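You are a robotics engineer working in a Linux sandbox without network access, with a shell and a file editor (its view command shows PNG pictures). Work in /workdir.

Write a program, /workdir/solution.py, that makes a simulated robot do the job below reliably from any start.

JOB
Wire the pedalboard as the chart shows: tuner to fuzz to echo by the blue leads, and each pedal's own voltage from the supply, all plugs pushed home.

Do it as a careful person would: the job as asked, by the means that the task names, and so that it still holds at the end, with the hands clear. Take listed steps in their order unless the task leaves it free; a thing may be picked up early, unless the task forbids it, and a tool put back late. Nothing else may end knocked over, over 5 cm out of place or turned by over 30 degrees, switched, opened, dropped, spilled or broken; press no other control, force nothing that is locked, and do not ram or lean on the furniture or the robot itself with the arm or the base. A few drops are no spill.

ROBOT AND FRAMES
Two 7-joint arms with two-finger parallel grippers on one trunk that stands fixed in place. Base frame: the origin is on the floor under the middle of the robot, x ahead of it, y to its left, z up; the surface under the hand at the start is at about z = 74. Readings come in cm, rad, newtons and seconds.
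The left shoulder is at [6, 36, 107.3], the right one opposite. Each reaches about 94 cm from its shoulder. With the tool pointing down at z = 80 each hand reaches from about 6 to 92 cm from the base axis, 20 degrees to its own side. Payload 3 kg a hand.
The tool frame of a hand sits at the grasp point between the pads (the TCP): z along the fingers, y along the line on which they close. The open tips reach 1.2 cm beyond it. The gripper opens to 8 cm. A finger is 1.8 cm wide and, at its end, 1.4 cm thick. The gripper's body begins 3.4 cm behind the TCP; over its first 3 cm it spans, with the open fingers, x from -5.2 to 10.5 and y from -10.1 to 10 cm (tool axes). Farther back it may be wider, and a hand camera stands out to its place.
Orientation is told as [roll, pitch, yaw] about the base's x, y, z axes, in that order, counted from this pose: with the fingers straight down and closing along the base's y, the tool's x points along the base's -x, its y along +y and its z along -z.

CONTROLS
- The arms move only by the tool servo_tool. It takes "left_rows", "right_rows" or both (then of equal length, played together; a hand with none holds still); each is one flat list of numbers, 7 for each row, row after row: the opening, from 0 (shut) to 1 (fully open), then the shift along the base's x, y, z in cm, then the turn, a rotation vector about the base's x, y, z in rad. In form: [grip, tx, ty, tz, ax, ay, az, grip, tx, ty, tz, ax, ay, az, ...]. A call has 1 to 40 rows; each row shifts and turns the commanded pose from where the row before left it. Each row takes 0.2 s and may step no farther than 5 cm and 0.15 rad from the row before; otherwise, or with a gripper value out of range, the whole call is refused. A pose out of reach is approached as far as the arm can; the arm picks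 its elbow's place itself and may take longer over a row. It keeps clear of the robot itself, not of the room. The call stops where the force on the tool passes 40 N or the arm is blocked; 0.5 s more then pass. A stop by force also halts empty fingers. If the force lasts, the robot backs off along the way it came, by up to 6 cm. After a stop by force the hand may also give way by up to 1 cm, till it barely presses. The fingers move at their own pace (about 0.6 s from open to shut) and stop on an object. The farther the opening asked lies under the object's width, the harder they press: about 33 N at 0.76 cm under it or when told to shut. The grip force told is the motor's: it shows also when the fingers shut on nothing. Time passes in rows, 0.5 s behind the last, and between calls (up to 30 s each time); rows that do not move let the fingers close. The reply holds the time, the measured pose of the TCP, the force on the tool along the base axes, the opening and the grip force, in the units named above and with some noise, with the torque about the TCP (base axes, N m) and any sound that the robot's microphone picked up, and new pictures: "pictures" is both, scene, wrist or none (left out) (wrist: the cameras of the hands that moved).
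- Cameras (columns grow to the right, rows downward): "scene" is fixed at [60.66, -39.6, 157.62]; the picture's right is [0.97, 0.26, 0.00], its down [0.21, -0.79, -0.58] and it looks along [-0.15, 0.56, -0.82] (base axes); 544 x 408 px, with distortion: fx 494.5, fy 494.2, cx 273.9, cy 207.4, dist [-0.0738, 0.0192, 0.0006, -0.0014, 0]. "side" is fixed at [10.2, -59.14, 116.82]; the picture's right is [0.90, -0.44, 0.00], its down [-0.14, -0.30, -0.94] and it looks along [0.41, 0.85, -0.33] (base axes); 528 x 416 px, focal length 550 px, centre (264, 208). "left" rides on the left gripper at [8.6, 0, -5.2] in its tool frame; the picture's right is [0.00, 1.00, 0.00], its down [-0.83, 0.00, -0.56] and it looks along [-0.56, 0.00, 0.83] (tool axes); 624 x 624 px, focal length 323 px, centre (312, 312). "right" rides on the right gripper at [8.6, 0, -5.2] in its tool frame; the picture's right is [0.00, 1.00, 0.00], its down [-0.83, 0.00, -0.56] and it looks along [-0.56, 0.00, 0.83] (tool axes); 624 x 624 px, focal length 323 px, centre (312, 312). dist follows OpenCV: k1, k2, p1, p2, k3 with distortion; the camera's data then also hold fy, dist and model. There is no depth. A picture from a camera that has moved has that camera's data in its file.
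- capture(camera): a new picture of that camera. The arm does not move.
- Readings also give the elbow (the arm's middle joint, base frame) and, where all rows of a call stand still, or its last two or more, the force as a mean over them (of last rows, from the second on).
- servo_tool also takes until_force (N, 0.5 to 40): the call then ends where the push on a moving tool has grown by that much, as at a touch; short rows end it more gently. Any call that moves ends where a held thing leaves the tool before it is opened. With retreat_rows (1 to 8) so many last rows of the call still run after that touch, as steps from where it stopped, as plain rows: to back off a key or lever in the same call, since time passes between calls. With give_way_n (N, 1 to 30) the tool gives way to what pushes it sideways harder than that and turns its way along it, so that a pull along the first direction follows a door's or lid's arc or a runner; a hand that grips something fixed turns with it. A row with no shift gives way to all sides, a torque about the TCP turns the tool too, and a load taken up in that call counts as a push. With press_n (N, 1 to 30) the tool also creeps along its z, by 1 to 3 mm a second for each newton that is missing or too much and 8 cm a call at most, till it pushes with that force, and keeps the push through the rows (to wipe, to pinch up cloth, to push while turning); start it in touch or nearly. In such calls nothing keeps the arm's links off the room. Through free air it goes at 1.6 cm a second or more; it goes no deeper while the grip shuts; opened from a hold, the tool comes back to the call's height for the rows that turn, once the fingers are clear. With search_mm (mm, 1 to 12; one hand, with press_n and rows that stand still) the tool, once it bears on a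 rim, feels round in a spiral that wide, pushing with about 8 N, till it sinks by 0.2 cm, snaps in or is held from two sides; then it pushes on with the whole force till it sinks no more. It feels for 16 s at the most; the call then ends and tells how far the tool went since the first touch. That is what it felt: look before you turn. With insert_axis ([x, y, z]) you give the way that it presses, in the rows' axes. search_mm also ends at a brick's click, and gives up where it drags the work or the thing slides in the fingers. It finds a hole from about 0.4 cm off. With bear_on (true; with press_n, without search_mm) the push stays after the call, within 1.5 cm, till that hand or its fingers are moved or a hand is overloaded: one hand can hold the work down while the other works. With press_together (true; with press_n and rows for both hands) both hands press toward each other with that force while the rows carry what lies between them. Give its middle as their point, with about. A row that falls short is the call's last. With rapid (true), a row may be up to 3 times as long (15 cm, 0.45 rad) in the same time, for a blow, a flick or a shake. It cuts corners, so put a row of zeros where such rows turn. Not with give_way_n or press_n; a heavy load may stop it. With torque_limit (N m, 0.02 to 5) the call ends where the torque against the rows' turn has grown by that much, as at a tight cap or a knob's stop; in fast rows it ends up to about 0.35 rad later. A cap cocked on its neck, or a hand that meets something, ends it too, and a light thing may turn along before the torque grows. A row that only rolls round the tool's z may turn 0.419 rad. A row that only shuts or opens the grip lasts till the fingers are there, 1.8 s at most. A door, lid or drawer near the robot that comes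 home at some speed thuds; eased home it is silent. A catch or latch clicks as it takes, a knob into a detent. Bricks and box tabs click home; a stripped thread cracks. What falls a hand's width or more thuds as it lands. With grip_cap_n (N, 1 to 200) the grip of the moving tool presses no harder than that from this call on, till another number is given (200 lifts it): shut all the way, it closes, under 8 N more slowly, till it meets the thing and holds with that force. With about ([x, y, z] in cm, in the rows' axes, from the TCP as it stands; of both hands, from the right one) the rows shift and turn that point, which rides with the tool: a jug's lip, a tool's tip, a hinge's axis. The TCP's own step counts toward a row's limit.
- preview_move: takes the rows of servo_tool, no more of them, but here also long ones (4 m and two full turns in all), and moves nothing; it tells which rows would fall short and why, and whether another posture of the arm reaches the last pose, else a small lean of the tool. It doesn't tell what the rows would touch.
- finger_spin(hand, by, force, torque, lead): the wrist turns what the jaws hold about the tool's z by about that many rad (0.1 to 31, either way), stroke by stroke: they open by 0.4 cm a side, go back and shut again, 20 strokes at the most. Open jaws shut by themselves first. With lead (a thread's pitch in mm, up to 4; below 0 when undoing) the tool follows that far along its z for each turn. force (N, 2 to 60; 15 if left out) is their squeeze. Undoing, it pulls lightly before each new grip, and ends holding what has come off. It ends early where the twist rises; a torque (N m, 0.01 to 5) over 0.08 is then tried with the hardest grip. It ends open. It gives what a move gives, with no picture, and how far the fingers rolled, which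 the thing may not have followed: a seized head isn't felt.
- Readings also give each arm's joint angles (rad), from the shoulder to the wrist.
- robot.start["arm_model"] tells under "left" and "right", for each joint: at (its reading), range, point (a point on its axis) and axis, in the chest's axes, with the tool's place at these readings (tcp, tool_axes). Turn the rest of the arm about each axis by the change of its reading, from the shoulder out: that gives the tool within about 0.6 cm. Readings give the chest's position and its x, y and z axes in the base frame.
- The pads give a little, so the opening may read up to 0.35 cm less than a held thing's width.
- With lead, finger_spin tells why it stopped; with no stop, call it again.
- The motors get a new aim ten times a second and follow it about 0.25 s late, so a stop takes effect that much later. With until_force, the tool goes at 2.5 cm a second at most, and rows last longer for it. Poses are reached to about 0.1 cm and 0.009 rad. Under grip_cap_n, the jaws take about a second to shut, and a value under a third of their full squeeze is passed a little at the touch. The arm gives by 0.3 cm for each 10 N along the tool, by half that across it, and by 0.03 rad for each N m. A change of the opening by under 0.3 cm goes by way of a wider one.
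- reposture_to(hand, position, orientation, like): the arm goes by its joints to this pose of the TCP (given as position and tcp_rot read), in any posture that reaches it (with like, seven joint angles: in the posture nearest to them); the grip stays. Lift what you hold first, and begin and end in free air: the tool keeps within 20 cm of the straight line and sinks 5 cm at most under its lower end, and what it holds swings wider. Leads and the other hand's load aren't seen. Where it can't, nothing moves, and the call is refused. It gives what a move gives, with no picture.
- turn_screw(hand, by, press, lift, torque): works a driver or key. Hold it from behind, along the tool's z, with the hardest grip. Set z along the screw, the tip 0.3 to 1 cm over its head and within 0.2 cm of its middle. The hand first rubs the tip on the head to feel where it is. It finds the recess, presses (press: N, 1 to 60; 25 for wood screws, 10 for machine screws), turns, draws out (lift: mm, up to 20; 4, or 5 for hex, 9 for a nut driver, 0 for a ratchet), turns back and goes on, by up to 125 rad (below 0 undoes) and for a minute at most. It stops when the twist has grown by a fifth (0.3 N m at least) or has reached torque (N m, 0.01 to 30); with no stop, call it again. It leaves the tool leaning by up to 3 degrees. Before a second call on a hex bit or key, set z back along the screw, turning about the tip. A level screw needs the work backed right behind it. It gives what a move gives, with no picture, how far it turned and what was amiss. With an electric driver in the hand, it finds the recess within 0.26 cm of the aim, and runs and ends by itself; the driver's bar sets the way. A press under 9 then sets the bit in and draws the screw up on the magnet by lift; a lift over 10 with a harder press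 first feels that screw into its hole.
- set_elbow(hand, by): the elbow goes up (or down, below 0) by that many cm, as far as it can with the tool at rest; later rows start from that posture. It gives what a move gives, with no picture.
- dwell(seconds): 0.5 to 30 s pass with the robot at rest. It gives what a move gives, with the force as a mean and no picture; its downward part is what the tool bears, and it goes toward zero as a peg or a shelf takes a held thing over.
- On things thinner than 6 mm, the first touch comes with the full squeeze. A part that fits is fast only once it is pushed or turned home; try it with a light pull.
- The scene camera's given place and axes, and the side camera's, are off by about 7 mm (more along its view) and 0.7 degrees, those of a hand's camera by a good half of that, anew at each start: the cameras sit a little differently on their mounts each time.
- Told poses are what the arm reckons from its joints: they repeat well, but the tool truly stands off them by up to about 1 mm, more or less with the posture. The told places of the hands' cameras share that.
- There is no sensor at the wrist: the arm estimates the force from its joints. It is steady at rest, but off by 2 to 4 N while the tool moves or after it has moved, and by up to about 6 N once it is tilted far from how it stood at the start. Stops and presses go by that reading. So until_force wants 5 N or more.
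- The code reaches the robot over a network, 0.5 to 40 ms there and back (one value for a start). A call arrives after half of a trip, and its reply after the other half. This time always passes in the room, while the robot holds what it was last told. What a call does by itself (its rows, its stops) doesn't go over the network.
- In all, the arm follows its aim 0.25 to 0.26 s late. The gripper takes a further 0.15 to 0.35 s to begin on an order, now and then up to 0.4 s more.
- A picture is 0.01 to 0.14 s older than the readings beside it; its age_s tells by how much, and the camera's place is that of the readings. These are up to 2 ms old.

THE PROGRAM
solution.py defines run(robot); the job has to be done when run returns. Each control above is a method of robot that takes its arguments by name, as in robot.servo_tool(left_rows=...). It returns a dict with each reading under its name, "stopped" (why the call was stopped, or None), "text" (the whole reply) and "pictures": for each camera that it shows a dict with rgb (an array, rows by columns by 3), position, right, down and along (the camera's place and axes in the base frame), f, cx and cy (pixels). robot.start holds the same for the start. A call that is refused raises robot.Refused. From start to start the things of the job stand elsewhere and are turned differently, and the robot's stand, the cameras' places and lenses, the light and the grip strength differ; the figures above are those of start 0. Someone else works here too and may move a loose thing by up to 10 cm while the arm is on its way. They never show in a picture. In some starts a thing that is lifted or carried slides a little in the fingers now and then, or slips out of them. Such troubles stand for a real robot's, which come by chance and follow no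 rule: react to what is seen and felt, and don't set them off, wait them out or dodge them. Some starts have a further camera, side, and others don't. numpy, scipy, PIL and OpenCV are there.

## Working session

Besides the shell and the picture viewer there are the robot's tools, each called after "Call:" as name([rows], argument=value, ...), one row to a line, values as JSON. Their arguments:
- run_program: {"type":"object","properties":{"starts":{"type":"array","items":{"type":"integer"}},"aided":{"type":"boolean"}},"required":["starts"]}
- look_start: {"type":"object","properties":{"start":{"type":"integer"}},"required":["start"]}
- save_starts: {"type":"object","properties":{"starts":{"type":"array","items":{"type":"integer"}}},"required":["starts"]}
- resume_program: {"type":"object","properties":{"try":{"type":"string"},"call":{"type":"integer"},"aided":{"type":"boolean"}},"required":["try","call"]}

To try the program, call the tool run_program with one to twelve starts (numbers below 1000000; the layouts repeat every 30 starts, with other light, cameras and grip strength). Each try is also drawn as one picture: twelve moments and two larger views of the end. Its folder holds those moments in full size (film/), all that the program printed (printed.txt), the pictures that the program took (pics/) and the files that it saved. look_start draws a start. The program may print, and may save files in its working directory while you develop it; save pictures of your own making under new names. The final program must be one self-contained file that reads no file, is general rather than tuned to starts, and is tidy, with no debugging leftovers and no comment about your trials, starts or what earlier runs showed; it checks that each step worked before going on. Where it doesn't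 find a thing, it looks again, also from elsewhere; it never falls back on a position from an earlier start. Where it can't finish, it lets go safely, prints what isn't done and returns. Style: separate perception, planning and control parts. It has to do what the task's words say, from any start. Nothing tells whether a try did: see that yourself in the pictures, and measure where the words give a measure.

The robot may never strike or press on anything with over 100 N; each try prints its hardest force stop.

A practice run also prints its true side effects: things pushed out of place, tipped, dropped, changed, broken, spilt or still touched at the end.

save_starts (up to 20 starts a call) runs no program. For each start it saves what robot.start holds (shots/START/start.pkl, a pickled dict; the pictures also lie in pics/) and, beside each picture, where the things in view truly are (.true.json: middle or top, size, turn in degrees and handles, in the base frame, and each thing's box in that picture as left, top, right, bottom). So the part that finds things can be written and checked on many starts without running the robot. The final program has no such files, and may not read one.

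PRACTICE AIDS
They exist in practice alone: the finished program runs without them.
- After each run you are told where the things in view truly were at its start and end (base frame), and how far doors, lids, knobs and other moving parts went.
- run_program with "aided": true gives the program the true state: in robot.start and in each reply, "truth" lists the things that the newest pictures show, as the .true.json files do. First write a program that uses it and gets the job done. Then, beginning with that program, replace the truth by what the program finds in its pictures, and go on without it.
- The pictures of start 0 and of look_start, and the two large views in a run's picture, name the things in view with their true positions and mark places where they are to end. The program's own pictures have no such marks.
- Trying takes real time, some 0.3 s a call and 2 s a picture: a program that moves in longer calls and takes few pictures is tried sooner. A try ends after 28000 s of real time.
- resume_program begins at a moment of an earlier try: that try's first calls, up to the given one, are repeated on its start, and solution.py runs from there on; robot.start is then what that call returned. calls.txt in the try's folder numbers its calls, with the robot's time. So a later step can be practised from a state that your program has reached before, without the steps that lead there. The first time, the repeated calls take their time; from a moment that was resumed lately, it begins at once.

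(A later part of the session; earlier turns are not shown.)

```bash
cd /workdir && cat src/f_grasp.py src/f_moves.py
```

```text
# ======================================================================================
# Planning: room for the hand, and grasps
# ======================================================================================

FAIR_GRASP = 3.2               # the highest cost of a grasp that is worth trying
LEEWAY = 1.5                   # so much more is taken where there is no other way
TALL_TOP = TABLE + 11.0
WALL_ROOM = 6.5                # the hand may reach so far past the table's left edge
LOOP_LENGTH = 17.5             # the cord of a finished wire reaches so far out
CORD_MARGIN = 0.8              # the fingers keep so far from where a plugged cord should run
SLANTS = np.radians([0, -10, 10, -20, 20, -30, 30, -40, 40, -50, 50])
CORD_SLANTS = np.radians([0, -20, 20])


def box_points(xs, ys, z):
    return np.array(list(product(xs, ys, [z])))


HAND_UNDERSIDE = np.concatenate([
    box_points([-2.1, 0.0, 2.1], np.linspace(-10.1, 10.1, 15), -3.45),
    box_points([-5.2, -3.7], [-1.6, 1.6], -4.5),
    box_points([4.0, 6.5, 8.5, 10.5], [-2.6, 0.0, 2.6], -3.3)])


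def finger_points(inner, outer, count=7):
    """Places on the ends of both fingers, in the tool's axes, between these distances from the TCP."""
    across = np.linspace(inner, outer, count)
    return box_points(np.linspace(-0.5, 0.5, count) * FINGER_WIDTH, np.r_[-across, across], FINGER_REACH)


def outside_loop(wire, side, out):
    """How far these places lie outside the loop that a wire's cord makes; below zero inside it."""
    left, right = wire
    half = np.interp(out, [6.0, 15.0, LOOP_LENGTH], [(left.side - right.side) / 2, 3.0, 1.0])
    beside = abs(side - (left.side + right.side) / 2) - half
    return np.where(out > LOOP_LENGTH, np.hypot(np.maximum(beside, 0), out - LOOP_LENGTH),
                    np.maximum(beside, out - LOOP_LENGTH))


def cord_cost(room):
    """The cost of coming so near a plugged cord. A finger on it levers its plug out; one under it drags the board."""
    return np.where(room < CORD_MARGIN, np.inf, np.interp(room, [CORD_MARGIN, 2.0], [1.2, 0.0]))


def pinch_cost(lead, gates):
    """The cost of shutting the fingers where another lead runs lengthwise between them, through both gates."""
    return np.interp(lead.gap(gates).min(-1).max(-1), [0.0, 0.3], [3.0, 0.0])


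def plug_cost(gap):
    """The cost of coming so near another loose plug."""
    return np.interp(gap, [-0.3, 0.1, 0.4], [4.0, 0.7, 0.0])


@dataclass(frozen=True, eq=False)
class Scene:
    """What is known of the table at one moment."""
    board: Board
    room: Room
    ground: Ground
    plugs: list
    filled: frozenset
    lead: Lead = None     # the loose lead in work
    others: tuple = ()    # the loose leads that are to be left alone

    @property
    def wires(self):
        """The finished wires."""
        return frozenset(wire for wire in CHART if self.filled.issuperset(wire))

    def plugs_of(self, kind):
        return [plug for plug in self.plugs if plug.kind is kind]

    def loose_leads(self):
        kinds = Counter(wire[0].kind for wire in CHART if not self.filled & set(wire))
        return [lead for kind, count in kinds.items()
                for lead in find_loose_leads(self.ground, self.plugs_of(kind), count)]

    def sure_plugs(self):
        return ([plug for plug in self.plugs if plug.quality > LIKELY_PLUG + 0.05]
                + [plug for lead in (self.lead, *self.others) if lead for plug in lead.plugs])

    def unclaimed(self, kind, leads):
        """A mask of the table, without the places where a wire or one of these leads has a cord of this kind."""
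        places = self.ground.places
        side, out = self.board.local(places)
        return np.all([self.room.to_edge(places) > -0.5, self.room.to_tall(places) > 1.0]
                      + [outside_loop(wire, side, out) > 2.0 for wire in self.wires if wire[0].kind is kind]
                      + [lead.gap(places) > 1.0 for lead in leads if lead.kind is kind], 0)

    def clearance(self, pose, opening):
        """How far the hand stays from the board, the plugs in it, the wall and other things."""
        fingers = finger_points(opening / 2, opening / 2 + FINGER_THICKNESS, 3)
        points = pose.position + np.r_[HAND_UNDERSIDE, fingers] @ pose.axes.T
        side, out = self.board.local(points)
        boxes = [(0.0, 21.3, 0.2, PEDAL_TOP), (0.0, 21.0, -2.2, KNOB_TOP), (0.0, BOARD_HALF_WIDTH, 0.7, PEDAL_BOTTOM)]
        boxes += [(socket.side, socket.kind.radius, socket.kind.seated - socket.kind.boot,
                   SOCKET_HEIGHT + socket.kind.radius - 0.3) for socket in self.filled]
        gaps = [np.maximum.reduce([abs(side - middle) - half, out - front, -BOARD_DEPTH - out, points[:, 2] - top])
                for middle, half, front, top in boxes]
        gaps += [np.maximum(self.room.to_tall(points) - 0.3, points[:, 2] - TALL_TOP),
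                 self.room.left + WALL_ROOM - points[:, 1]]
        return np.min(gaps)

    def cord_room(self, points):
        """How far all of these places stay from where the plugged cords should run."""
        side, out = self.board.local(points)
        begun = self.filled.difference(*self.wires)
        legs = [np.hypot(side - socket.side, np.maximum(out - 11.0, 0)) for socket in begun]
        return np.min([abs(outside_loop(wire, side, out)) for wire in self.wires] + legs, initial=np.inf)

    def can_drag(self, grasp, end):
        """Whether the hand can go to this pose low over the table."""
        way = (replace(grasp, pose=grasp.pose.toward(end, share)) for share in (1.0, 0.75, 0.5, 0.25))
        return all(self.room.to_edge(step.pose.position) > 1.0 and self.clearance(step.pose, step.opening) > 0.3
                   and self.cord_room(step.footprint(3)[0]) > CORD_MARGIN for step in way)

    def clutter(self, points):
        """How surely something lies on the table at these places."""
        return self.ground.grid.at(self.ground.solid, points)

    def raised_cords(self, points, own):
        """The cost of the cords that are seen to slope over these places, from plugged plugs to the table."""
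        side, out = self.board.local(points)
        near = np.any([abs(side - socket.side) < 1.5 + 0.3 * out for socket in self.filled], 0) & (out < 15.0)
        if not near.any():
            return 0.0
        rise = np.interp(out, [5.0, 15.0], [3.3, 0.0]) * [[0.75], [1.1]]
        seen = self.ground.view.cast(points * [1, 1, 0] + (Ground.LEVEL + rise)[..., None] * UP, Ground.LEVEL)
        cords = self.clutter(seen) * (own.gap(seen) > 0.2 if own else 1)
        return (near * cords.max(0) * np.interp(out, [9.0, 14.0], [16.0, 4.0])).mean()


@dataclass(frozen=True, eq=False)
class Grasp:
    pose: Pose
    opening: float
    width: float          # of what the fingers shut on
    cost: float
    retreat: float = 0.0  # how far the hand draws back before it lifts

    def widened(self, left, right):
        return replace(self, pose=self.pose.shifted((left - right) / 2 * self.pose.axes[:, 1]),
                       opening=self.opening + left + right, cost=self.cost + 1.2 * (0.65 - min(left, right)))

    def footprint(self, count=7):
        """Places under the open fingers, and places between them."""
        inner = self.opening / 2
        return [self.pose.position + finger_points(*span, count) @ self.pose.axes.T
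                for span in ((inner, inner + FINGER_THICKNESS), (0.0, inner))]

    def gates(self):
        """Two rows of places across the gap between the fingers, near their front and their rear edge."""
        places = box_points([-0.7, 0.7], np.linspace(-0.5, 0.5, 9) * self.opening, FINGER_REACH)
        return self.pose.position + places.reshape(2, 9, 3) @ self.pose.axes.T


def stances(scene, place, direction, radius, slants=SLANTS):
    """How the hand fits over a round thing that runs along `direction`, with the fingers just touching it.

    Fingers at a slant turn the thing as they shut.
    """
    for slant in slants:
        opening = FINGER_WIDTH * np.tan(abs(slant)) + 2 * radius / np.cos(slant)
        for tilt in (0.0, 0.14, 0.26):
            height = TABLE + 0.08 + FINGER_REACH * np.cos(tilt) + FINGER_WIDTH / 2 * np.sin(tilt)
            pose = Pose(place, wrap(direction + slant), tilt).at_height(height)
            pose = pose.shifted(-(height - TABLE - radius) * np.tan(tilt) * heading(pose.yaw))
            clearance = scene.clearance(pose, opening + 1.3)
            if clearance >= 0.35 and abs(pose.yaw) < 2.9:
                yield Grasp(pose, opening, 2 * radius, 1.3 * slant ** 2 + 2.5 * tilt + 0.6 * max(1.2 - clearance, 0))
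                break


def best_first(grasps):
    return sorted((grasp for grasp in grasps if grasp.cost < np.inf), key=lambda grasp: grasp.cost)


def grasps_at(scene, place, direction, radius, own=None, slants=SLANTS):
    """Ways to take a round thing, each weighed by what else is seen under and between the fingers."""
    neighbours = [plug for plug in scene.sure_plugs() if plug.gap(place) < 6.0 and not (own and own.overlaps(plug))]

    def weighed(grasp):
        under, between = grasp.footprint()
        pinch = sum(pinch_cost(other, grasp.gates()) for other in scene.others if other.gap(place) < 4.0)
        between = between[abs((between - place) @ heading(direction + np.pi / 2)) > radius + 0.25]
        both = np.r_[under, between]
        return replace(grasp, cost=grasp.cost + pinch + np.interp(radius, [0.3, 0.5, 0.7], [12.0, 7.0, 3.2])
                       * scene.clutter(under).mean() + 4.5 * scene.clutter(between).mean()
                       + cord_cost(scene.cord_room(both)) + scene.raised_cords(both, own)
                       + plug_cost(min([plug.gap(both).min() for plug in neighbours], default=1.0)))

    spares = (0.65, 0.65), (0.3, 0.3), (0.1, 0.65), (0.65, 0.1)
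    return [grasp for stance in stances(scene, place, direction, radius, slants)
            for grasp in best_first(weighed(stance.widened(*spare)) for spare in spares)[:1]]


def with_retreat(scene, plug, grasp):
    """The grasp with the retreat that draws the plug's tip out from under the board or a plugged cord."""
    ahead, kind = heading(grasp.pose.yaw), plug.kind
    front = grasp.pose.position + np.linspace(0.0, kind.tip - kind.hold, 8)[:, None] * ahead
    for retreat in np.arange(0.0, 4.1, 1.0):
        moved = replace(grasp, pose=grasp.pose.shifted(-retreat * ahead), opening=grasp.width)
        if scene.cord_room(moved.footprint(3)[0]) < CORD_MARGIN or scene.clearance(moved.pose, grasp.width) < 0.3:
            break
        side, out = scene.board.local(front[-1] - retreat * ahead)
        if scene.cord_room(front - retreat * ahead) > 1.2 and (out > 1.2 or abs(side) > BOARD_HALF_WIDTH + 0.5):
            return replace(grasp, retreat=retreat, cost=grasp.cost + 0.25 * retreat)
    return replace(grasp, cost=np.inf)


def plug_grasps(scene, plug):
    """Ways to take a plug by its body with its tip ahead, the best first."""
    kind = plug.kind
    return best_first(with_retreat(scene, plug, replace(grasp, cost=grasp.cost + 0.5 * abs(shift) + max(shift, 0)))
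                      for shift in ((0.0, -0.6, 0.35) if kind is PATCH else (0.0, -0.3))
                      for grasp in grasps_at(scene, plug.point(kind.hold + shift), plug.yaw, kind.radius, plug))


def cord_places(scene, lead, within):
    """Where a lead's cord is seen on the table, no farther than this from its middle: (place, direction, distance)."""
    for k in range(3, len(lead.cord) - 3, 2):
        place, step = on_table(lead.cord[k]), lead.cord[k + 1] - lead.cord[k - 1]
        off_middle = CORD_STEP * abs(k - len(lead.cord) / 2)
        if (off_middle < within and scene.room.to_edge(place) > 0.5
                and scene.ground.grid.at(scene.ground.cord(lead.kind), place) > 0.6):
            yield place, np.arctan2(step[1], step[0]), off_middle


def bend_places(scene, lead):
    """Where a lead can be lifted by the bend of its cord: (place, direction, cost)."""
    return [(place, direction + turn, 0.1 * off_middle) for turn in (0.0, np.pi) if lead.whole
            for place, direction, off_middle in cord_places(scene, lead, 4.0)]


def bend_grasps(scene, lead):
    """Ways to take a lead by the bend of its cord, the best first."""
    return best_first(replace(grasp, cost=grasp.cost + cost) for place, direction, cost in bend_places(scene, lead)
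                      for grasp in grasps_at(scene, place, direction, lead.kind.cord_radius, slants=CORD_SLANTS))


def socket_grasp(plug, tilt):
    """The way to take a plug that sticks in a socket."""
    kind = plug.kind
    pose = Pose(plug.point(kind.hold) + (FINGER_REACH - kind.radius) * UP, plug.yaw, tilt)
    return Grasp(pose, 2 * kind.radius + 0.9, 2 * kind.radius, 3.0 * tilt)
# ======================================================================================
# Planning: the moves
# ======================================================================================

FREE_HEIGHT = TABLE + 13.0     # of the TCP: the hand passes over everything on the table
CARRY_HEIGHT = TABLE + 9.0
SHED_HEIGHT = TABLE + 22.0     # of the TCP: the loop of a finished wire cannot stay on a finger
HANG_HEIGHT = TABLE + 39.0     # of the TCP: a lead hangs clear of the table
DRAG_HEIGHT = 1.5              # the fingers pass so high over the table when they drag a lead
RAKE_LENGTH = 9.0
LIFT_YAW = 1.4                 # a hand that faces farther to the left cannot rise high
LAID_OUT = 9.0                 # the plugs of a lead that is laid down lie so far from the board
BEND_RADIUS, LEG_LENGTH = 2.6, 12.4
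SPLAY = 0.058                  # the loose plug of a begun wire lies turned by so much for each cm of width


def ready_pose(board, socket, tilt):
    """In front of a socket, where the hand's camera sees both it and the held plug."""
    return Pose(board.point(socket.side, 12.5, TABLE + 6.3), board.yaw, tilt)


def watch_pose(board, socket):
    """Above a socket, where the hand's camera sees the plug in it."""
    return Pose(board.point(socket.side, 3.5, FREE_HEIGHT), board.yaw, 0.25)


def way_in(board, socket, hold):
    """The hand's poses: above the place before the socket, lined up before it, and home."""
    home = hold.pose_for(seated_plug(board, socket))
    lined_up = home.shifted(-(socket.kind.tip - socket.kind.seated + 0.9) * heading(board.yaw))
    return lined_up.shifted(2.0 * UP), lined_up, home


def finger_room(board, pose):
    """How far the fingers stay from the pedals' face."""
    return board.local(pose.position)[1] - FINGER_WIDTH / 2 - FINGER_REACH * np.sin(pose.tilt)


def laid_lead(board, kind, side):
    """A lead as it will lie when it has been laid down: a U with its plugs toward the board."""
    start = LAID_OUT - kind.boot
    leg, arc = np.arange(start, start + LEG_LENGTH, CORD_STEP), np.linspace(0, np.pi, 14)
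    cord = board.point(side + BEND_RADIUS * np.r_[1 + 0 * leg, np.cos(arc), -1 + 0 * leg],
                       np.r_[leg, start + LEG_LENGTH + BEND_RADIUS * np.sin(arc), leg[::-1]], 0.0)
    plugs = (Plug(kind, board.point(side + way * BEND_RADIUS, LAID_OUT, TABLE), board.yaw) for way in (1, -1))
    return Lead(tuple(plugs), cord[:, :2])


@dataclass(frozen=True, eq=False)
class Landing:
    """Lift a lead till it hangs, turn it to face the board and let it down. A leaning hand reaches farther."""
    side: float                     # where the lead hangs
    out: float = LAID_OUT + 1.0     # where the hand may let go of it
    low_out: float = LAID_OUT + 1.0  # where the hand is when it has come down
    aside: float = 0.0              # how far the hand goes to the left as it comes down
    bow: float = 0.0                # how far its way down bows outward
    turn: float = 0.0               # of the hand, from facing the board
    lean: float = 0.0

    @classmethod
    def by_plug(cls, fall, side, bend):
        """The cord keeps its bend, so the lower plug comes to lie on that side; the hand makes room for it."""
        return cls(side, low_out=fall.hand_out, aside=-bend * (2 * BEND_RADIUS + 1.2 - fall.drift), bow=fall.bow)

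    @classmethod
    def by_cord(cls, lead, pose, side):
        """The landing that lays a lead down at `side`, when the hand holds its cord at `pose`.

        Held off the middle of its bend, the lead spreads toward its shorter leg.
        """
        apex, turn = lead.apex, wrap(pose.yaw - lead.apex.yaw)
        ahead = (pose.position - apex.position) @ heading(apex.yaw)
        out = LAID_OUT - lead.kind.boot + LEG_LENGTH + BEND_RADIUS - ahead
        return cls(side - 2.3 * np.sin(2 * turn), out, out - 2.0, turn=turn)

    def route(self, board, start):
        """The poses on the way up, and those on the way down."""
        behind, touch_out, length = (np.interp(self.out, [10.0, 25.0], ends)
                                     for ends in ([8.0, -5.0], [13.5, 9.0], [33.0, 21.0]))
        height = min(TABLE + length + 12.0, HANG_HEIGHT) + 3.0 * self.lean

        def hanging(side, out, yaw):
            place = board.point(side, out, height) + (behind - 5.0 * self.lean) * heading(yaw - self.turn)
            return Pose(place, yaw, max(start.tilt, self.lean))

        raised, end = start.at_height(CARRY_HEIGHT), self.end(board, start.tilt)
        lift_side = np.clip(board.local(start.position)[0], -8.0, 8.0)
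        lifted = hanging(lift_side, 14.5, min(start.yaw, max(LIFT_YAW, end.yaw)))
        over = hanging(self.side, touch_out, end.yaw)
        touch = over.at_height(TABLE + length)
        return ((raised, raised.toward(lifted, 0.75).at_height(TABLE + 22.0), lifted),
                (over, touch, touch.toward(end, 0.5).shifted(-self.bow * heading(board.yaw)), end))

    def end(self, board, tilt):
        return Pose(board.point(self.side + self.aside, self.low_out, TABLE + 7.0), board.yaw + self.turn, tilt)

    def laid(self, board, tilt):
        """Where to let go of the lead."""
        return Pose(board.point(self.side + self.aside, self.out, TABLE + FINGER_REACH + 0.3 + tilt),
                    board.yaw + self.turn, tilt)


@dataclass(frozen=True, eq=False)
class Carry:
    """Take `plug` to `socket`, with its lead let down at `landing` first.

    Without a socket, lay the lead down there; without a plug, it is held by its cord.
    """
    plug: Plug
    socket: Socket
    landing: Landing = None

    def route(self, board, start):
        """The poses on the way up, and those on the way down."""
        if self.landing:
            return self.landing.route(board, start)
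        return (start.at_height(FREE_HEIGHT),), (ready_pose(board, self.socket, start.tilt).at_height(FREE_HEIGHT),)

    def poses(self, board, pose):
        """Every pose on the way, from above the grasp at `pose` on."""
        up, down = self.route(board, pose)
        if self.socket is None:
            return pose.at_height(FREE_HEIGHT), pose, *up, *down, self.landing.laid(board, pose.tilt)
        home = way_in(board, self.socket, Hold.of(self.plug, pose))[-1]
        return pose.at_height(FREE_HEIGHT), pose, *up, *down, ready_pose(board, self.socket, pose.tilt), home


@dataclass(frozen=True, eq=False)
class Slide:
    """Push a plug into its socket, draw it out, or drag a lead over the table."""
    shift: np.ndarray
    turn: float = 0.0

    def end(self, pose):
        return Pose(pose.position + self.shift, pose.yaw + self.turn, pose.tilt)

    def poses(self, _, pose):
        return pose.at_height(FREE_HEIGHT), pose, self.end(pose)
```

```bash
cd /workdir && cat src/f_outlook.py
```

```text
# ======================================================================================
# Planning: the order of the work
# ======================================================================================

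LAY_COST, TRAP_COST, COVERED_COST, RETRY_COST = 2.8, 0.5, 6.0, 5.0
IDLE_COST, MISREAD_COST, STUCK_COST = 6.0, 8.0, 12.0
SCATTER = np.array([[0.0, 0.0], [1.6, -1.0], [-1.6, -1.0], [0.0, 3.0]])      # of a plug that is let down: side and out
DRAGS = [shift for shift in product((-9.0, -4.5, 0.0, 4.5, 9.0), (-4.0, 0.0, 4.0, 8.0, 12.0)) if any(shift)]


def wires_for(kind, wired):
    """The wires that a lead of this kind can still become."""
    return [wire for wire in CHART if wire not in wired and wire[0].kind is kind]


def first_socket(wire, bend):
    """The socket to fill first, so that the other plug comes to lie toward its own."""
    return wire[1] if bend > 0 else wire[0]


def wire_over(lead, scene, filled):
    """The uppermost of the finished wires that lie nearest a lead's plugs; `filled` tells the order."""
    side, out = scene.board.local(np.array([plug.middle for plug in lead.plugs]))
    left, right = min(scene.wires, key=lambda wire: outside_loop(wire, side, out).min())
    crossing = [wire for wire in scene.wires if wire[0].side > right.side and wire[1].side < left.side]
    return max(crossing, key=lambda wire: filled.index(wire[0]))


class Memory:
    """What has been tried, so that it is not tried the same way again."""

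    def __init__(self):
        self.mishaps = []         # the poses of grasps that came to nothing
        self.landings = []        # (socket, side) of the latest landings after which the other plug could not be taken
        self.laid = []            # the sides at which leads were laid down, the latest last
        self.undone = Counter()   # the wires that had to be taken out again
        self.shuffles = 0         # how often a lead was only laid down elsewhere since the last finished wire
        self.drags = 0            # how often one was dragged since one was lifted

    @contextmanager
    def trying(self, grasp):
        """Remember this grasp if what is done with it goes wrong."""
        try:
            yield
        except Exception:
            self.mishaps.append(grasp.pose)
            raise

    def price(self, grasp):
        return grasp.cost + sum(0.7 + 1.3 * (abs(pose.yaw - grasp.pose.yaw) < 0.25) for pose in self.mishaps
                                if np.linalg.norm(pose.position - grasp.pose.position) < 1.5)

    def layer(self, lead, board):
        """The later a lead was laid down, the higher its layer; zero for one that lies as it was found."""
        side, _ = board.local(np.mean([plug.middle for plug in lead.plugs], 0))
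        facing = np.mean([np.cos(plug.yaw - board.yaw) for plug in lead.plugs]) > 0.7
        near = [(abs(side - where) - 0.5 * k, k) for k, where in enumerate(self.laid, 1) if abs(side - where) < 6.5]
        return min(near)[1] if near and facing else 0

    def failed_landings(self, socket):
        return [side for first, side in self.landings if first is socket]


class Handle:
    """A part by which to take a lead: the ways the hand fits over it, and how they fare as the table changes.

    Each cost is an array with a row for each place where the part may lie, and a column for each way.
    """

    def __init__(self, board, grasps, scatter, plug=None):
        self.board, self.plug, self.width = board, plug, grasps[0].width if grasps else 0.0
        grasps = [grasp.widened(0.3, 0.3) for grasp in grasps]
        self.cost = np.array([grasp.cost - 0.4 for grasp in grasps]) + 0 * scatter[:, :1]
        shifts = board.shift(*scatter.T)
        self.fingers = np.reshape([grasp.footprint(3)[0] for grasp in grasps], (-1, 18, 3)) + shifts[:, None, None]
        self.gates = np.reshape([grasp.gates() for grasp in grasps], (-1, 2, 9, 3)) + shifts[:, None, None, None]
        self.front = plug.point([plug.kind.hold, plug.kind.tip]) + shifts[:, None] if plug else None
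        self.by_wire, self.by_lead = cache(self.by_wire), cache(self.by_lead)

    def by_wire(self, wire):
        outside = outside_loop(wire, *self.board.local(self.fingers))
        cost = cord_cost(np.maximum(outside.min(-1), -outside.max(-1)) - 0.2) + 1.0 * (outside.max(-1) < 0)
        if self.plug:
            outside = outside_loop(wire, *self.board.local(self.front))
            cost = cost + 2.0 * (np.maximum(outside.min(-1), -outside.max(-1)) < 1.2)[:, None]
        return cost

    def by_lead(self, lead, own):
        plugs = sum(plug_cost(plug.gap(self.fingers).min(-1)) for plug in lead.plugs if plug is not self.plug)
        if own:
            return plugs
        under = np.interp(lead.gap(self.fingers).min(-1), [0.1, 0.5], [1.0, 0.0])
        return (plugs + under * np.interp(self.width, [0.6, 1.05, 1.4], [3.0, 1.6, 0.8])
                + 0.5 * pinch_cost(lead, self.gates))

    def best(self, wired, lead, others, most):
        """The cost to expect, when these wires are in and these other leads lie about."""
        cost = (self.cost + sum(map(self.by_wire, wired)) + sum(self.by_lead(other, False) for other in others)
                + (self.by_lead(lead, True) if lead else 0.0))
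        best = cost.min(-1, initial=np.inf)
        return np.where(best < FAIR_GRASP, best, np.minimum(4 * best - 3 * FAIR_GRASP, most)).mean()


class Outlook:
    """Weighs the next moves by how hard they leave the rest of the job.

    A plug cannot be taken beside the raised cords of finished wires, and a lead should not be lifted
    from under a wire or another lead. So it may pay to lay a lead aside first.
    """

    def __init__(self, scene, sights, memory):
        """`sights` holds the scene that shows each loose lead."""
        self.scene, self.board, self.wired = scene, scene.board, scene.wires
        self.sights, self.leads, self.memory = sights, frozenset(sights), memory
        for name in ("free", "handle", "cord_handle", "take_cost", "resting", "landings", "crowding", "touches",
                     "cover_cost", "remainder"):
            setattr(self, name, cache(getattr(self, name)))
        self.slots = {}
        for kind in (PATCH, POWER):
            sides = [side for side in np.arange(40.0, -40.0, -0.5)
                     if self.free(side - kind.fall.spread, side + kind.fall.spread)]
            self.slots.update({laid_lead(self.board, kind, side): side for side in {*sides[::7], *sides[-1:]}})

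    def free(self, right, left):
        """Whether the table has room for a lead to come down between these sides."""
        places = self.board.point(np.linspace(right, left, 6), [[5.0], [9.0], [13.0], [17.0]], TABLE)
        return (self.scene.room.left - places[1:, :, 1]).min() > 1.5 and self.scene.room.to_tall(places).min() > 1.0

    # ---- How hard a lead is to take, to lift and to let down ----

    def handle(self, plug, doubt):
        grasps = stances(self.scene, plug.point(plug.kind.hold - 0.3), plug.yaw, plug.kind.radius)
        return Handle(self.board, list(grasps), doubt * SCATTER[:4 if doubt else 1], plug)

    def cord_handle(self, lead):
        grasps = [replace(grasp, cost=grasp.cost + cost)
                  for place, direction, cost in bend_places(self.sights[lead], lead)
                  for grasp in stances(self.scene, place, direction, lead.kind.cord_radius, CORD_SLANTS)]
        return Handle(self.board, grasps, SCATTER[:1])

    def take_cost(self, lead, plug, wired, others):
        """The cost of taking a lead by this plug, or by its cord."""
        handle = self.handle(plug, 0.6 * (lead not in self.leads)) if plug else self.cord_handle(lead)
        return handle.best(wired, lead, others, STUCK_COST + 4.0 * len(wired))

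    def crowding(self, lead, wire):
        """From 0 for a lead that lies well clear of this wire, to 1 for one that reaches into its loop."""
        outside = outside_loop(wire, *self.board.local(on_table(lead.spine)))
        return np.interp(outside.min(), [-1.0, 2.0], [1.0, 0.0])

    def touches(self, lead, other):
        return other.gap(lead.spine).min() < (0.0 if {lead, other} <= self.leads else 1.0)

    def cover_cost(self, lead, other):
        """The cost of lifting a lead that touches another, and may bring it along."""
        if not self.touches(lead, other):
            return 0.0
        mine, its = (self.memory.layer(each, self.board) if each in self.leads else np.inf for each in (lead, other))
        if mine != its or mine == np.inf:
            return 0.5 if mine > its else COVERED_COST
        return COVERED_COST * (0.3 if lead.kind is other.kind else lies_under(self.sights[lead].ground, lead, other))

    def lift_cost(self, lead, wired, others):
        return (TRAP_COST * sum(self.crowding(lead, wire) for wire in wired) + 5.0 * max(0.8 - lead.plugs[0].quality, 0)
                + sum(self.cover_cost(lead, other) for other in others))

    def lay_cost(self, laid, wired, others):
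        """The cost of laying a lead down like this. It comes to lie anyhow where it meets a wire or another lead."""
        return (LAY_COST + 4.0 * sum(self.crowding(laid, wire) for wire in wired)
                + sum((1.0 + (other.kind is laid.kind)) * self.touches(laid, other) for other in others))

    def resting(self, socket, offset):
        """The other plug of a lead in this socket, where it should come to lie."""
        place = self.board.point(socket.side + offset, socket.kind.fall.plug_out, TABLE)
        return self.handle(Plug(socket.kind, place, self.board.yaw + SPLAY * offset), 1.0)

    def landings(self, wire, bend, wired, others):
        """Where to let down the lead for this wire: (cost, side), the best first."""
        socket, options = first_socket(wire, bend), []
        failed = self.memory.failed_landings(socket) if wired == self.wired and others <= self.leads else []
        for offset in np.arange(7.5, 18.1, 1.5):
            rest = socket.side + bend * offset
            side = rest - bend * socket.kind.fall.drift
            if self.free(*sorted([side, rest + bend * 2.5])):
                cost = (self.resting(socket, bend * offset).best(wired, None, others, RETRY_COST)
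                        + 0.12 * abs(offset - 13.0) + 0.4 * len(set(CHART[:CHART.index(wire)]) - wired)
                        + sum(1.5 + 1.2 * (abs(side - old) < 2.5) for old in failed)
                        + 2.0 * self.memory.undone[wire] * len(others))
                options.append((cost, side))
        return sorted(options)

    def remainder(self, wired, leads, lays):
        """The cost of the best way to wire these leads, laying at most so many of them aside."""
        totals = [3 * STUCK_COST * len(leads)]
        for lead in leads:
            others = leads - {lead}
            wires = wires_for(lead.kind, wired)
            lift = self.lift_cost(lead, wired, others)
            takes = {plug: self.take_cost(lead, plug, wired, others) for plug in lead.plugs}
            for wire in wires:
                direct = [take + cost + MISREAD_COST * lead.doubt for plug, take in takes.items()
                          for cost, _ in self.landings(wire, lead.bend(plug), wired, others)[:1]]
                if lead in self.leads:
                    take = min(self.take_cost(lead, None, wired, others), *takes.values())
                    direct.append(take + LAY_COST + RETRY_COST)
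                totals.append(lift + min(direct, default=2 * STUCK_COST) + self.remainder(wired | {wire}, others, lays))
            if wires and lays and lead in self.leads:
                costs = {laid: self.lay_cost(laid, wired, others) for laid in self.slots if laid.kind is lead.kind}
                totals += [lift + take + cost + self.remainder(wired, others | {laid}, lays - 1)
                           for laid, cost in costs.items() if cost < LAY_COST + 1.0]
        return min(totals) if leads else 0.0

    # ---- The next moves, each as (cost, grasp, move) ----

    def carries(self, plug, grasps, cost, socket, landing):
        end = landing.end(self.board, 0.0) if socket else landing.laid(self.board, 0.0)
        if self.scene.clearance(end, 3.0) > 0.8:
            for lean in (0.0, 0.5):
                carry = Carry(plug, socket, replace(landing, lean=lean))
                yield from ((cost + 0.6 * lean, grasp, carry) for grasp in grasps)

    def beginnings(self, plug, grasps, bend, wires, others, cost):
        """Ways to begin one of these wires with this plug."""
        for wire in wires:
            later = self.remainder(self.wired | {wire}, others, 2)
            for landing_cost, side in self.landings(wire, bend, self.wired, others)[:4]:
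                yield from self.carries(plug, grasps, cost + landing_cost + later,
                                        first_socket(wire, bend), Landing.by_plug(plug.kind.fall, side, bend))

    def places(self, slots, others, to_beat=np.inf):
        """What it costs to lay down a lead like each of `slots`, as (cost, side); more if the rest gets no easier."""
        reluctance = 0.5 * max(self.memory.shuffles - 1, 0) ** 2
        later = {laid: self.remainder(self.wired, others | {laid}, 1) for laid in slots}
        return [(reluctance + self.lay_cost(laid, self.wired, others) + cost + IDLE_COST * (cost > to_beat),
                 self.slots[laid]) for laid, cost in later.items()]

    def plug_lays(self, plug, grasps, bend, places, cost):
        """Ways to lay a lead down anew by this plug."""
        fall = replace(plug.kind.fall, bow=0.5 * plug.kind.fall.bow)
        for later, side in places:
            landing = Landing.by_plug(fall, side + bend * (BEND_RADIUS + 0.6 - fall.drift), bend)
            yield from self.carries(plug, grasps, cost + later + 0.3, None, landing)

    def cord_lays(self, lead, grasps, places, cost):
        """Ways to lay a lead down anew by its cord."""
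        spread = lead.kind.fall.spread
        for (later, side), grasp in product(places, grasps):
            landing = Landing.by_cord(lead, grasp.pose, side)
            askew = abs(abs(landing.turn) - np.pi / 2) * (1.0 if lead.kind is PATCH else 0.7)
            if askew < 0.7 and landing.out > 21.0 and self.free(side - spread, side + spread + 1.5 + 3.0 * askew):
                yield from self.carries(None, [grasp], cost + later + 2.0 * askew ** 2, None, landing)

    def fair(self, grasps, leeway=0.0):
        return [grasp for grasp in grasps if self.memory.price(grasp) < FAIR_GRASP + leeway][:16]

    def moves(self, lead, leeway=0.0, stuck=()):
        """All ways to go on by lifting this lead; if it is to make way for `stuck` leads, those that do so."""
        scene, others = self.sights[lead], self.leads - {lead}
        wires, slots = wires_for(lead.kind, self.wired), [laid for laid in self.slots if laid.kind is lead.kind]
        for way in map(self.way_out, stuck):
            wires = [wire for wire in wires if outside_loop(wire, *self.board.local(way)).min() > 2.0]
            slots = [laid for laid in slots
                     if laid.gap(way).min() > 1.0 and self.lay_cost(laid, self.wired, others) < LAY_COST + 1.0]
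        ways = {plug: self.fair(plug_grasps(scene, plug), leeway) for plug in lead.plugs if plug.quality}
        settled = self.memory.layer(lead, self.board) and any(ways.values()) and not stuck
        places = self.places(slots, others, self.remainder(self.wired, self.leads, 1) - 1.0 if settled else np.inf)
        cost, misread = self.lift_cost(lead, self.wired, others), MISREAD_COST * lead.doubt
        for plug, grasps in ways.items():
            if grasps:
                yield from self.beginnings(plug, grasps, lead.bend(plug), wires, others, cost + misread)
                yield from self.plug_lays(plug, grasps, lead.bend(plug), places, cost + misread)
        yield from self.cord_lays(lead, self.fair(bend_grasps(scene, lead), leeway), places, cost + 0.3 * misread)

    # ---- Freeing a lead that is stuck ----

    def way_out(self, lead):
        """The places that a lead covers, and those that it has to cross to get clear of the board."""
        spine = on_table(lead.spine)
        out = np.clip(LAID_OUT - self.board.local(spine)[1].min(), 0.0, 8.0)
        return np.linspace(spine, spine + self.board.shift(0.0, out), 8)

    def in_way(self, stuck):
        """The leads that lie in the way of the stuck ones, the nearest first."""
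        ways = [self.way_out(one) for one in stuck]
        leads = [lead for lead in self.leads - set(stuck) if any(lead.gap(way).min() < 0.5 for way in ways)]
        return sorted(leads, key=lambda lead: min(lead.gap(one.spine).min() for one in stuck))

    def drag_cost(self, lead, moved):
        """How hard a lead will be to take when it has been dragged; infinite if that is no help."""
        room, others = self.scene.room, self.leads - {lead}
        plugs = np.array([plug.point([lead.kind.boot, lead.kind.tip]) for plug in (*moved.plugs, *lead.plugs)])
        after, before = np.split(np.minimum(room.to_edge(plugs), room.to_tall(plugs)).min(-1), 2)
        if (after < np.minimum(before - 0.3, 3.0)).any():
            return np.inf
        takes = [self.take_cost(moved, plug, self.wired, others) for plug in moved.plugs]
        return (min(takes) + 0.05 * sum(takes) + self.lift_cost(moved, self.wired, others)
                + 8.0 * np.mean(room.to_edge(moved.cord) < 0.0)) if min(takes) < 2 * FAIR_GRASP else np.inf

    def drags(self, lead, leeway):
        """Ways to drag a lead by its cord, so that one of its plugs comes out into the open.

        Fingers at a slant swing the cord round as they shut; the hand turns on the way to make up for that.
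        """
        scene = self.sights[lead]
        for place, direction, off_middle in list(cord_places(scene, lead, CORD_LENGTH))[::2]:
            slants = {grasp: wrap(grasp.pose.yaw - facing) for facing in (direction, direction + np.pi) for grasp
                      in self.fair(best_first(grasps_at(scene, place, facing, lead.kind.cord_radius)), leeway)[:2]}
            for (side, out), swing in product(DRAGS, (0.0, -0.7, 0.7) if off_middle > 11.0 else (0.0,)):
                shift = self.board.shift(side, out)
                slides = {grasp: Slide(shift, swing - slant) for grasp, slant in slants.items()}
                if able := [grasp for grasp in slides if scene.can_drag(grasp, slides[grasp].end(grasp.pose))]:
                    cost = self.drag_cost(lead, lead.dragged(place, shift, swing))
                    cost += 0.08 * np.hypot(side, out) + 0.6 * abs(swing)
                    yield from ((cost, grasp, slides[grasp]) for grasp in able if cost < np.inf)

    def rakes(self, lead):
        """Ways to rake a lead away from the board with shut fingers, which are set down behind it or on it."""
        scene, shift = self.sights[lead], self.board.shift(0.0, RAKE_LENGTH)
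        for plug, along, behind in product(lead.plugs, np.arange(1.5, -5.0, -1.5), np.arange(2.2, -0.5, -0.6)):
            side, out = self.board.local(plug.point(along))
            for stance in stances(scene, self.board.point(side, out - behind, TABLE), self.board.yaw, 0.0, [0.0]):
                grasp = stance.widened(0.1, 0.1)
                under = grasp.footprint()[0]
                if (out < LAID_OUT and scene.cord_room(under) > CORD_MARGIN
                        and scene.can_drag(grasp, grasp.pose.shifted(shift))):
                    way = np.linspace(under, under + shift, 8)
                    crossed = sum(other.gap(way).min() < 0.5 for other in self.leads - {lead})
                    yield (3.0 * scene.clutter(under).mean() + abs(behind - 2.0) + 0.2 * abs(along + 3.0) + crossed,
                           grasp, Slide(shift))

    def waits(self, lead):
        """Whether a lead that cannot be taken now should get free once the other loose leads are gone."""
        now, alone = (min(self.take_cost(lead, plug, self.wired, others) for plug in (*lead.plugs, None))
                      for others in (self.leads - {lead}, frozenset()))
        return alone < min(FAIR_GRASP, now) - 1.0 and self.memory.shuffles < 3

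    def trapped(self, lead):
        """Whether a plug of this lead lies under or beside a finished wire."""
        side, out = self.board.local(np.array([plug.middle for plug in lead.plugs]))
        return any(outside_loop(wire, side, out).min() < 5.0 for wire in self.wired)

    def withdrawals(self, wire, socket, again):
        """Ways to go on by drawing out the only plug of this wire, which is in `socket`; it may go in `again`."""
        plug, bend = seated_plug(self.board, socket), 1 if socket is wire[1] else -1
        grasps = [socket_grasp(plug, tilt) for tilt in (0.0, 0.2)]
        places = self.places([laid for laid in self.slots if laid.kind is plug.kind], self.leads)
        yield from self.plug_lays(plug, grasps, bend, places, 0.0)
        yield from self.beginnings(plug, grasps, bend, [wire] if again else [], self.leads, 0.0)
```

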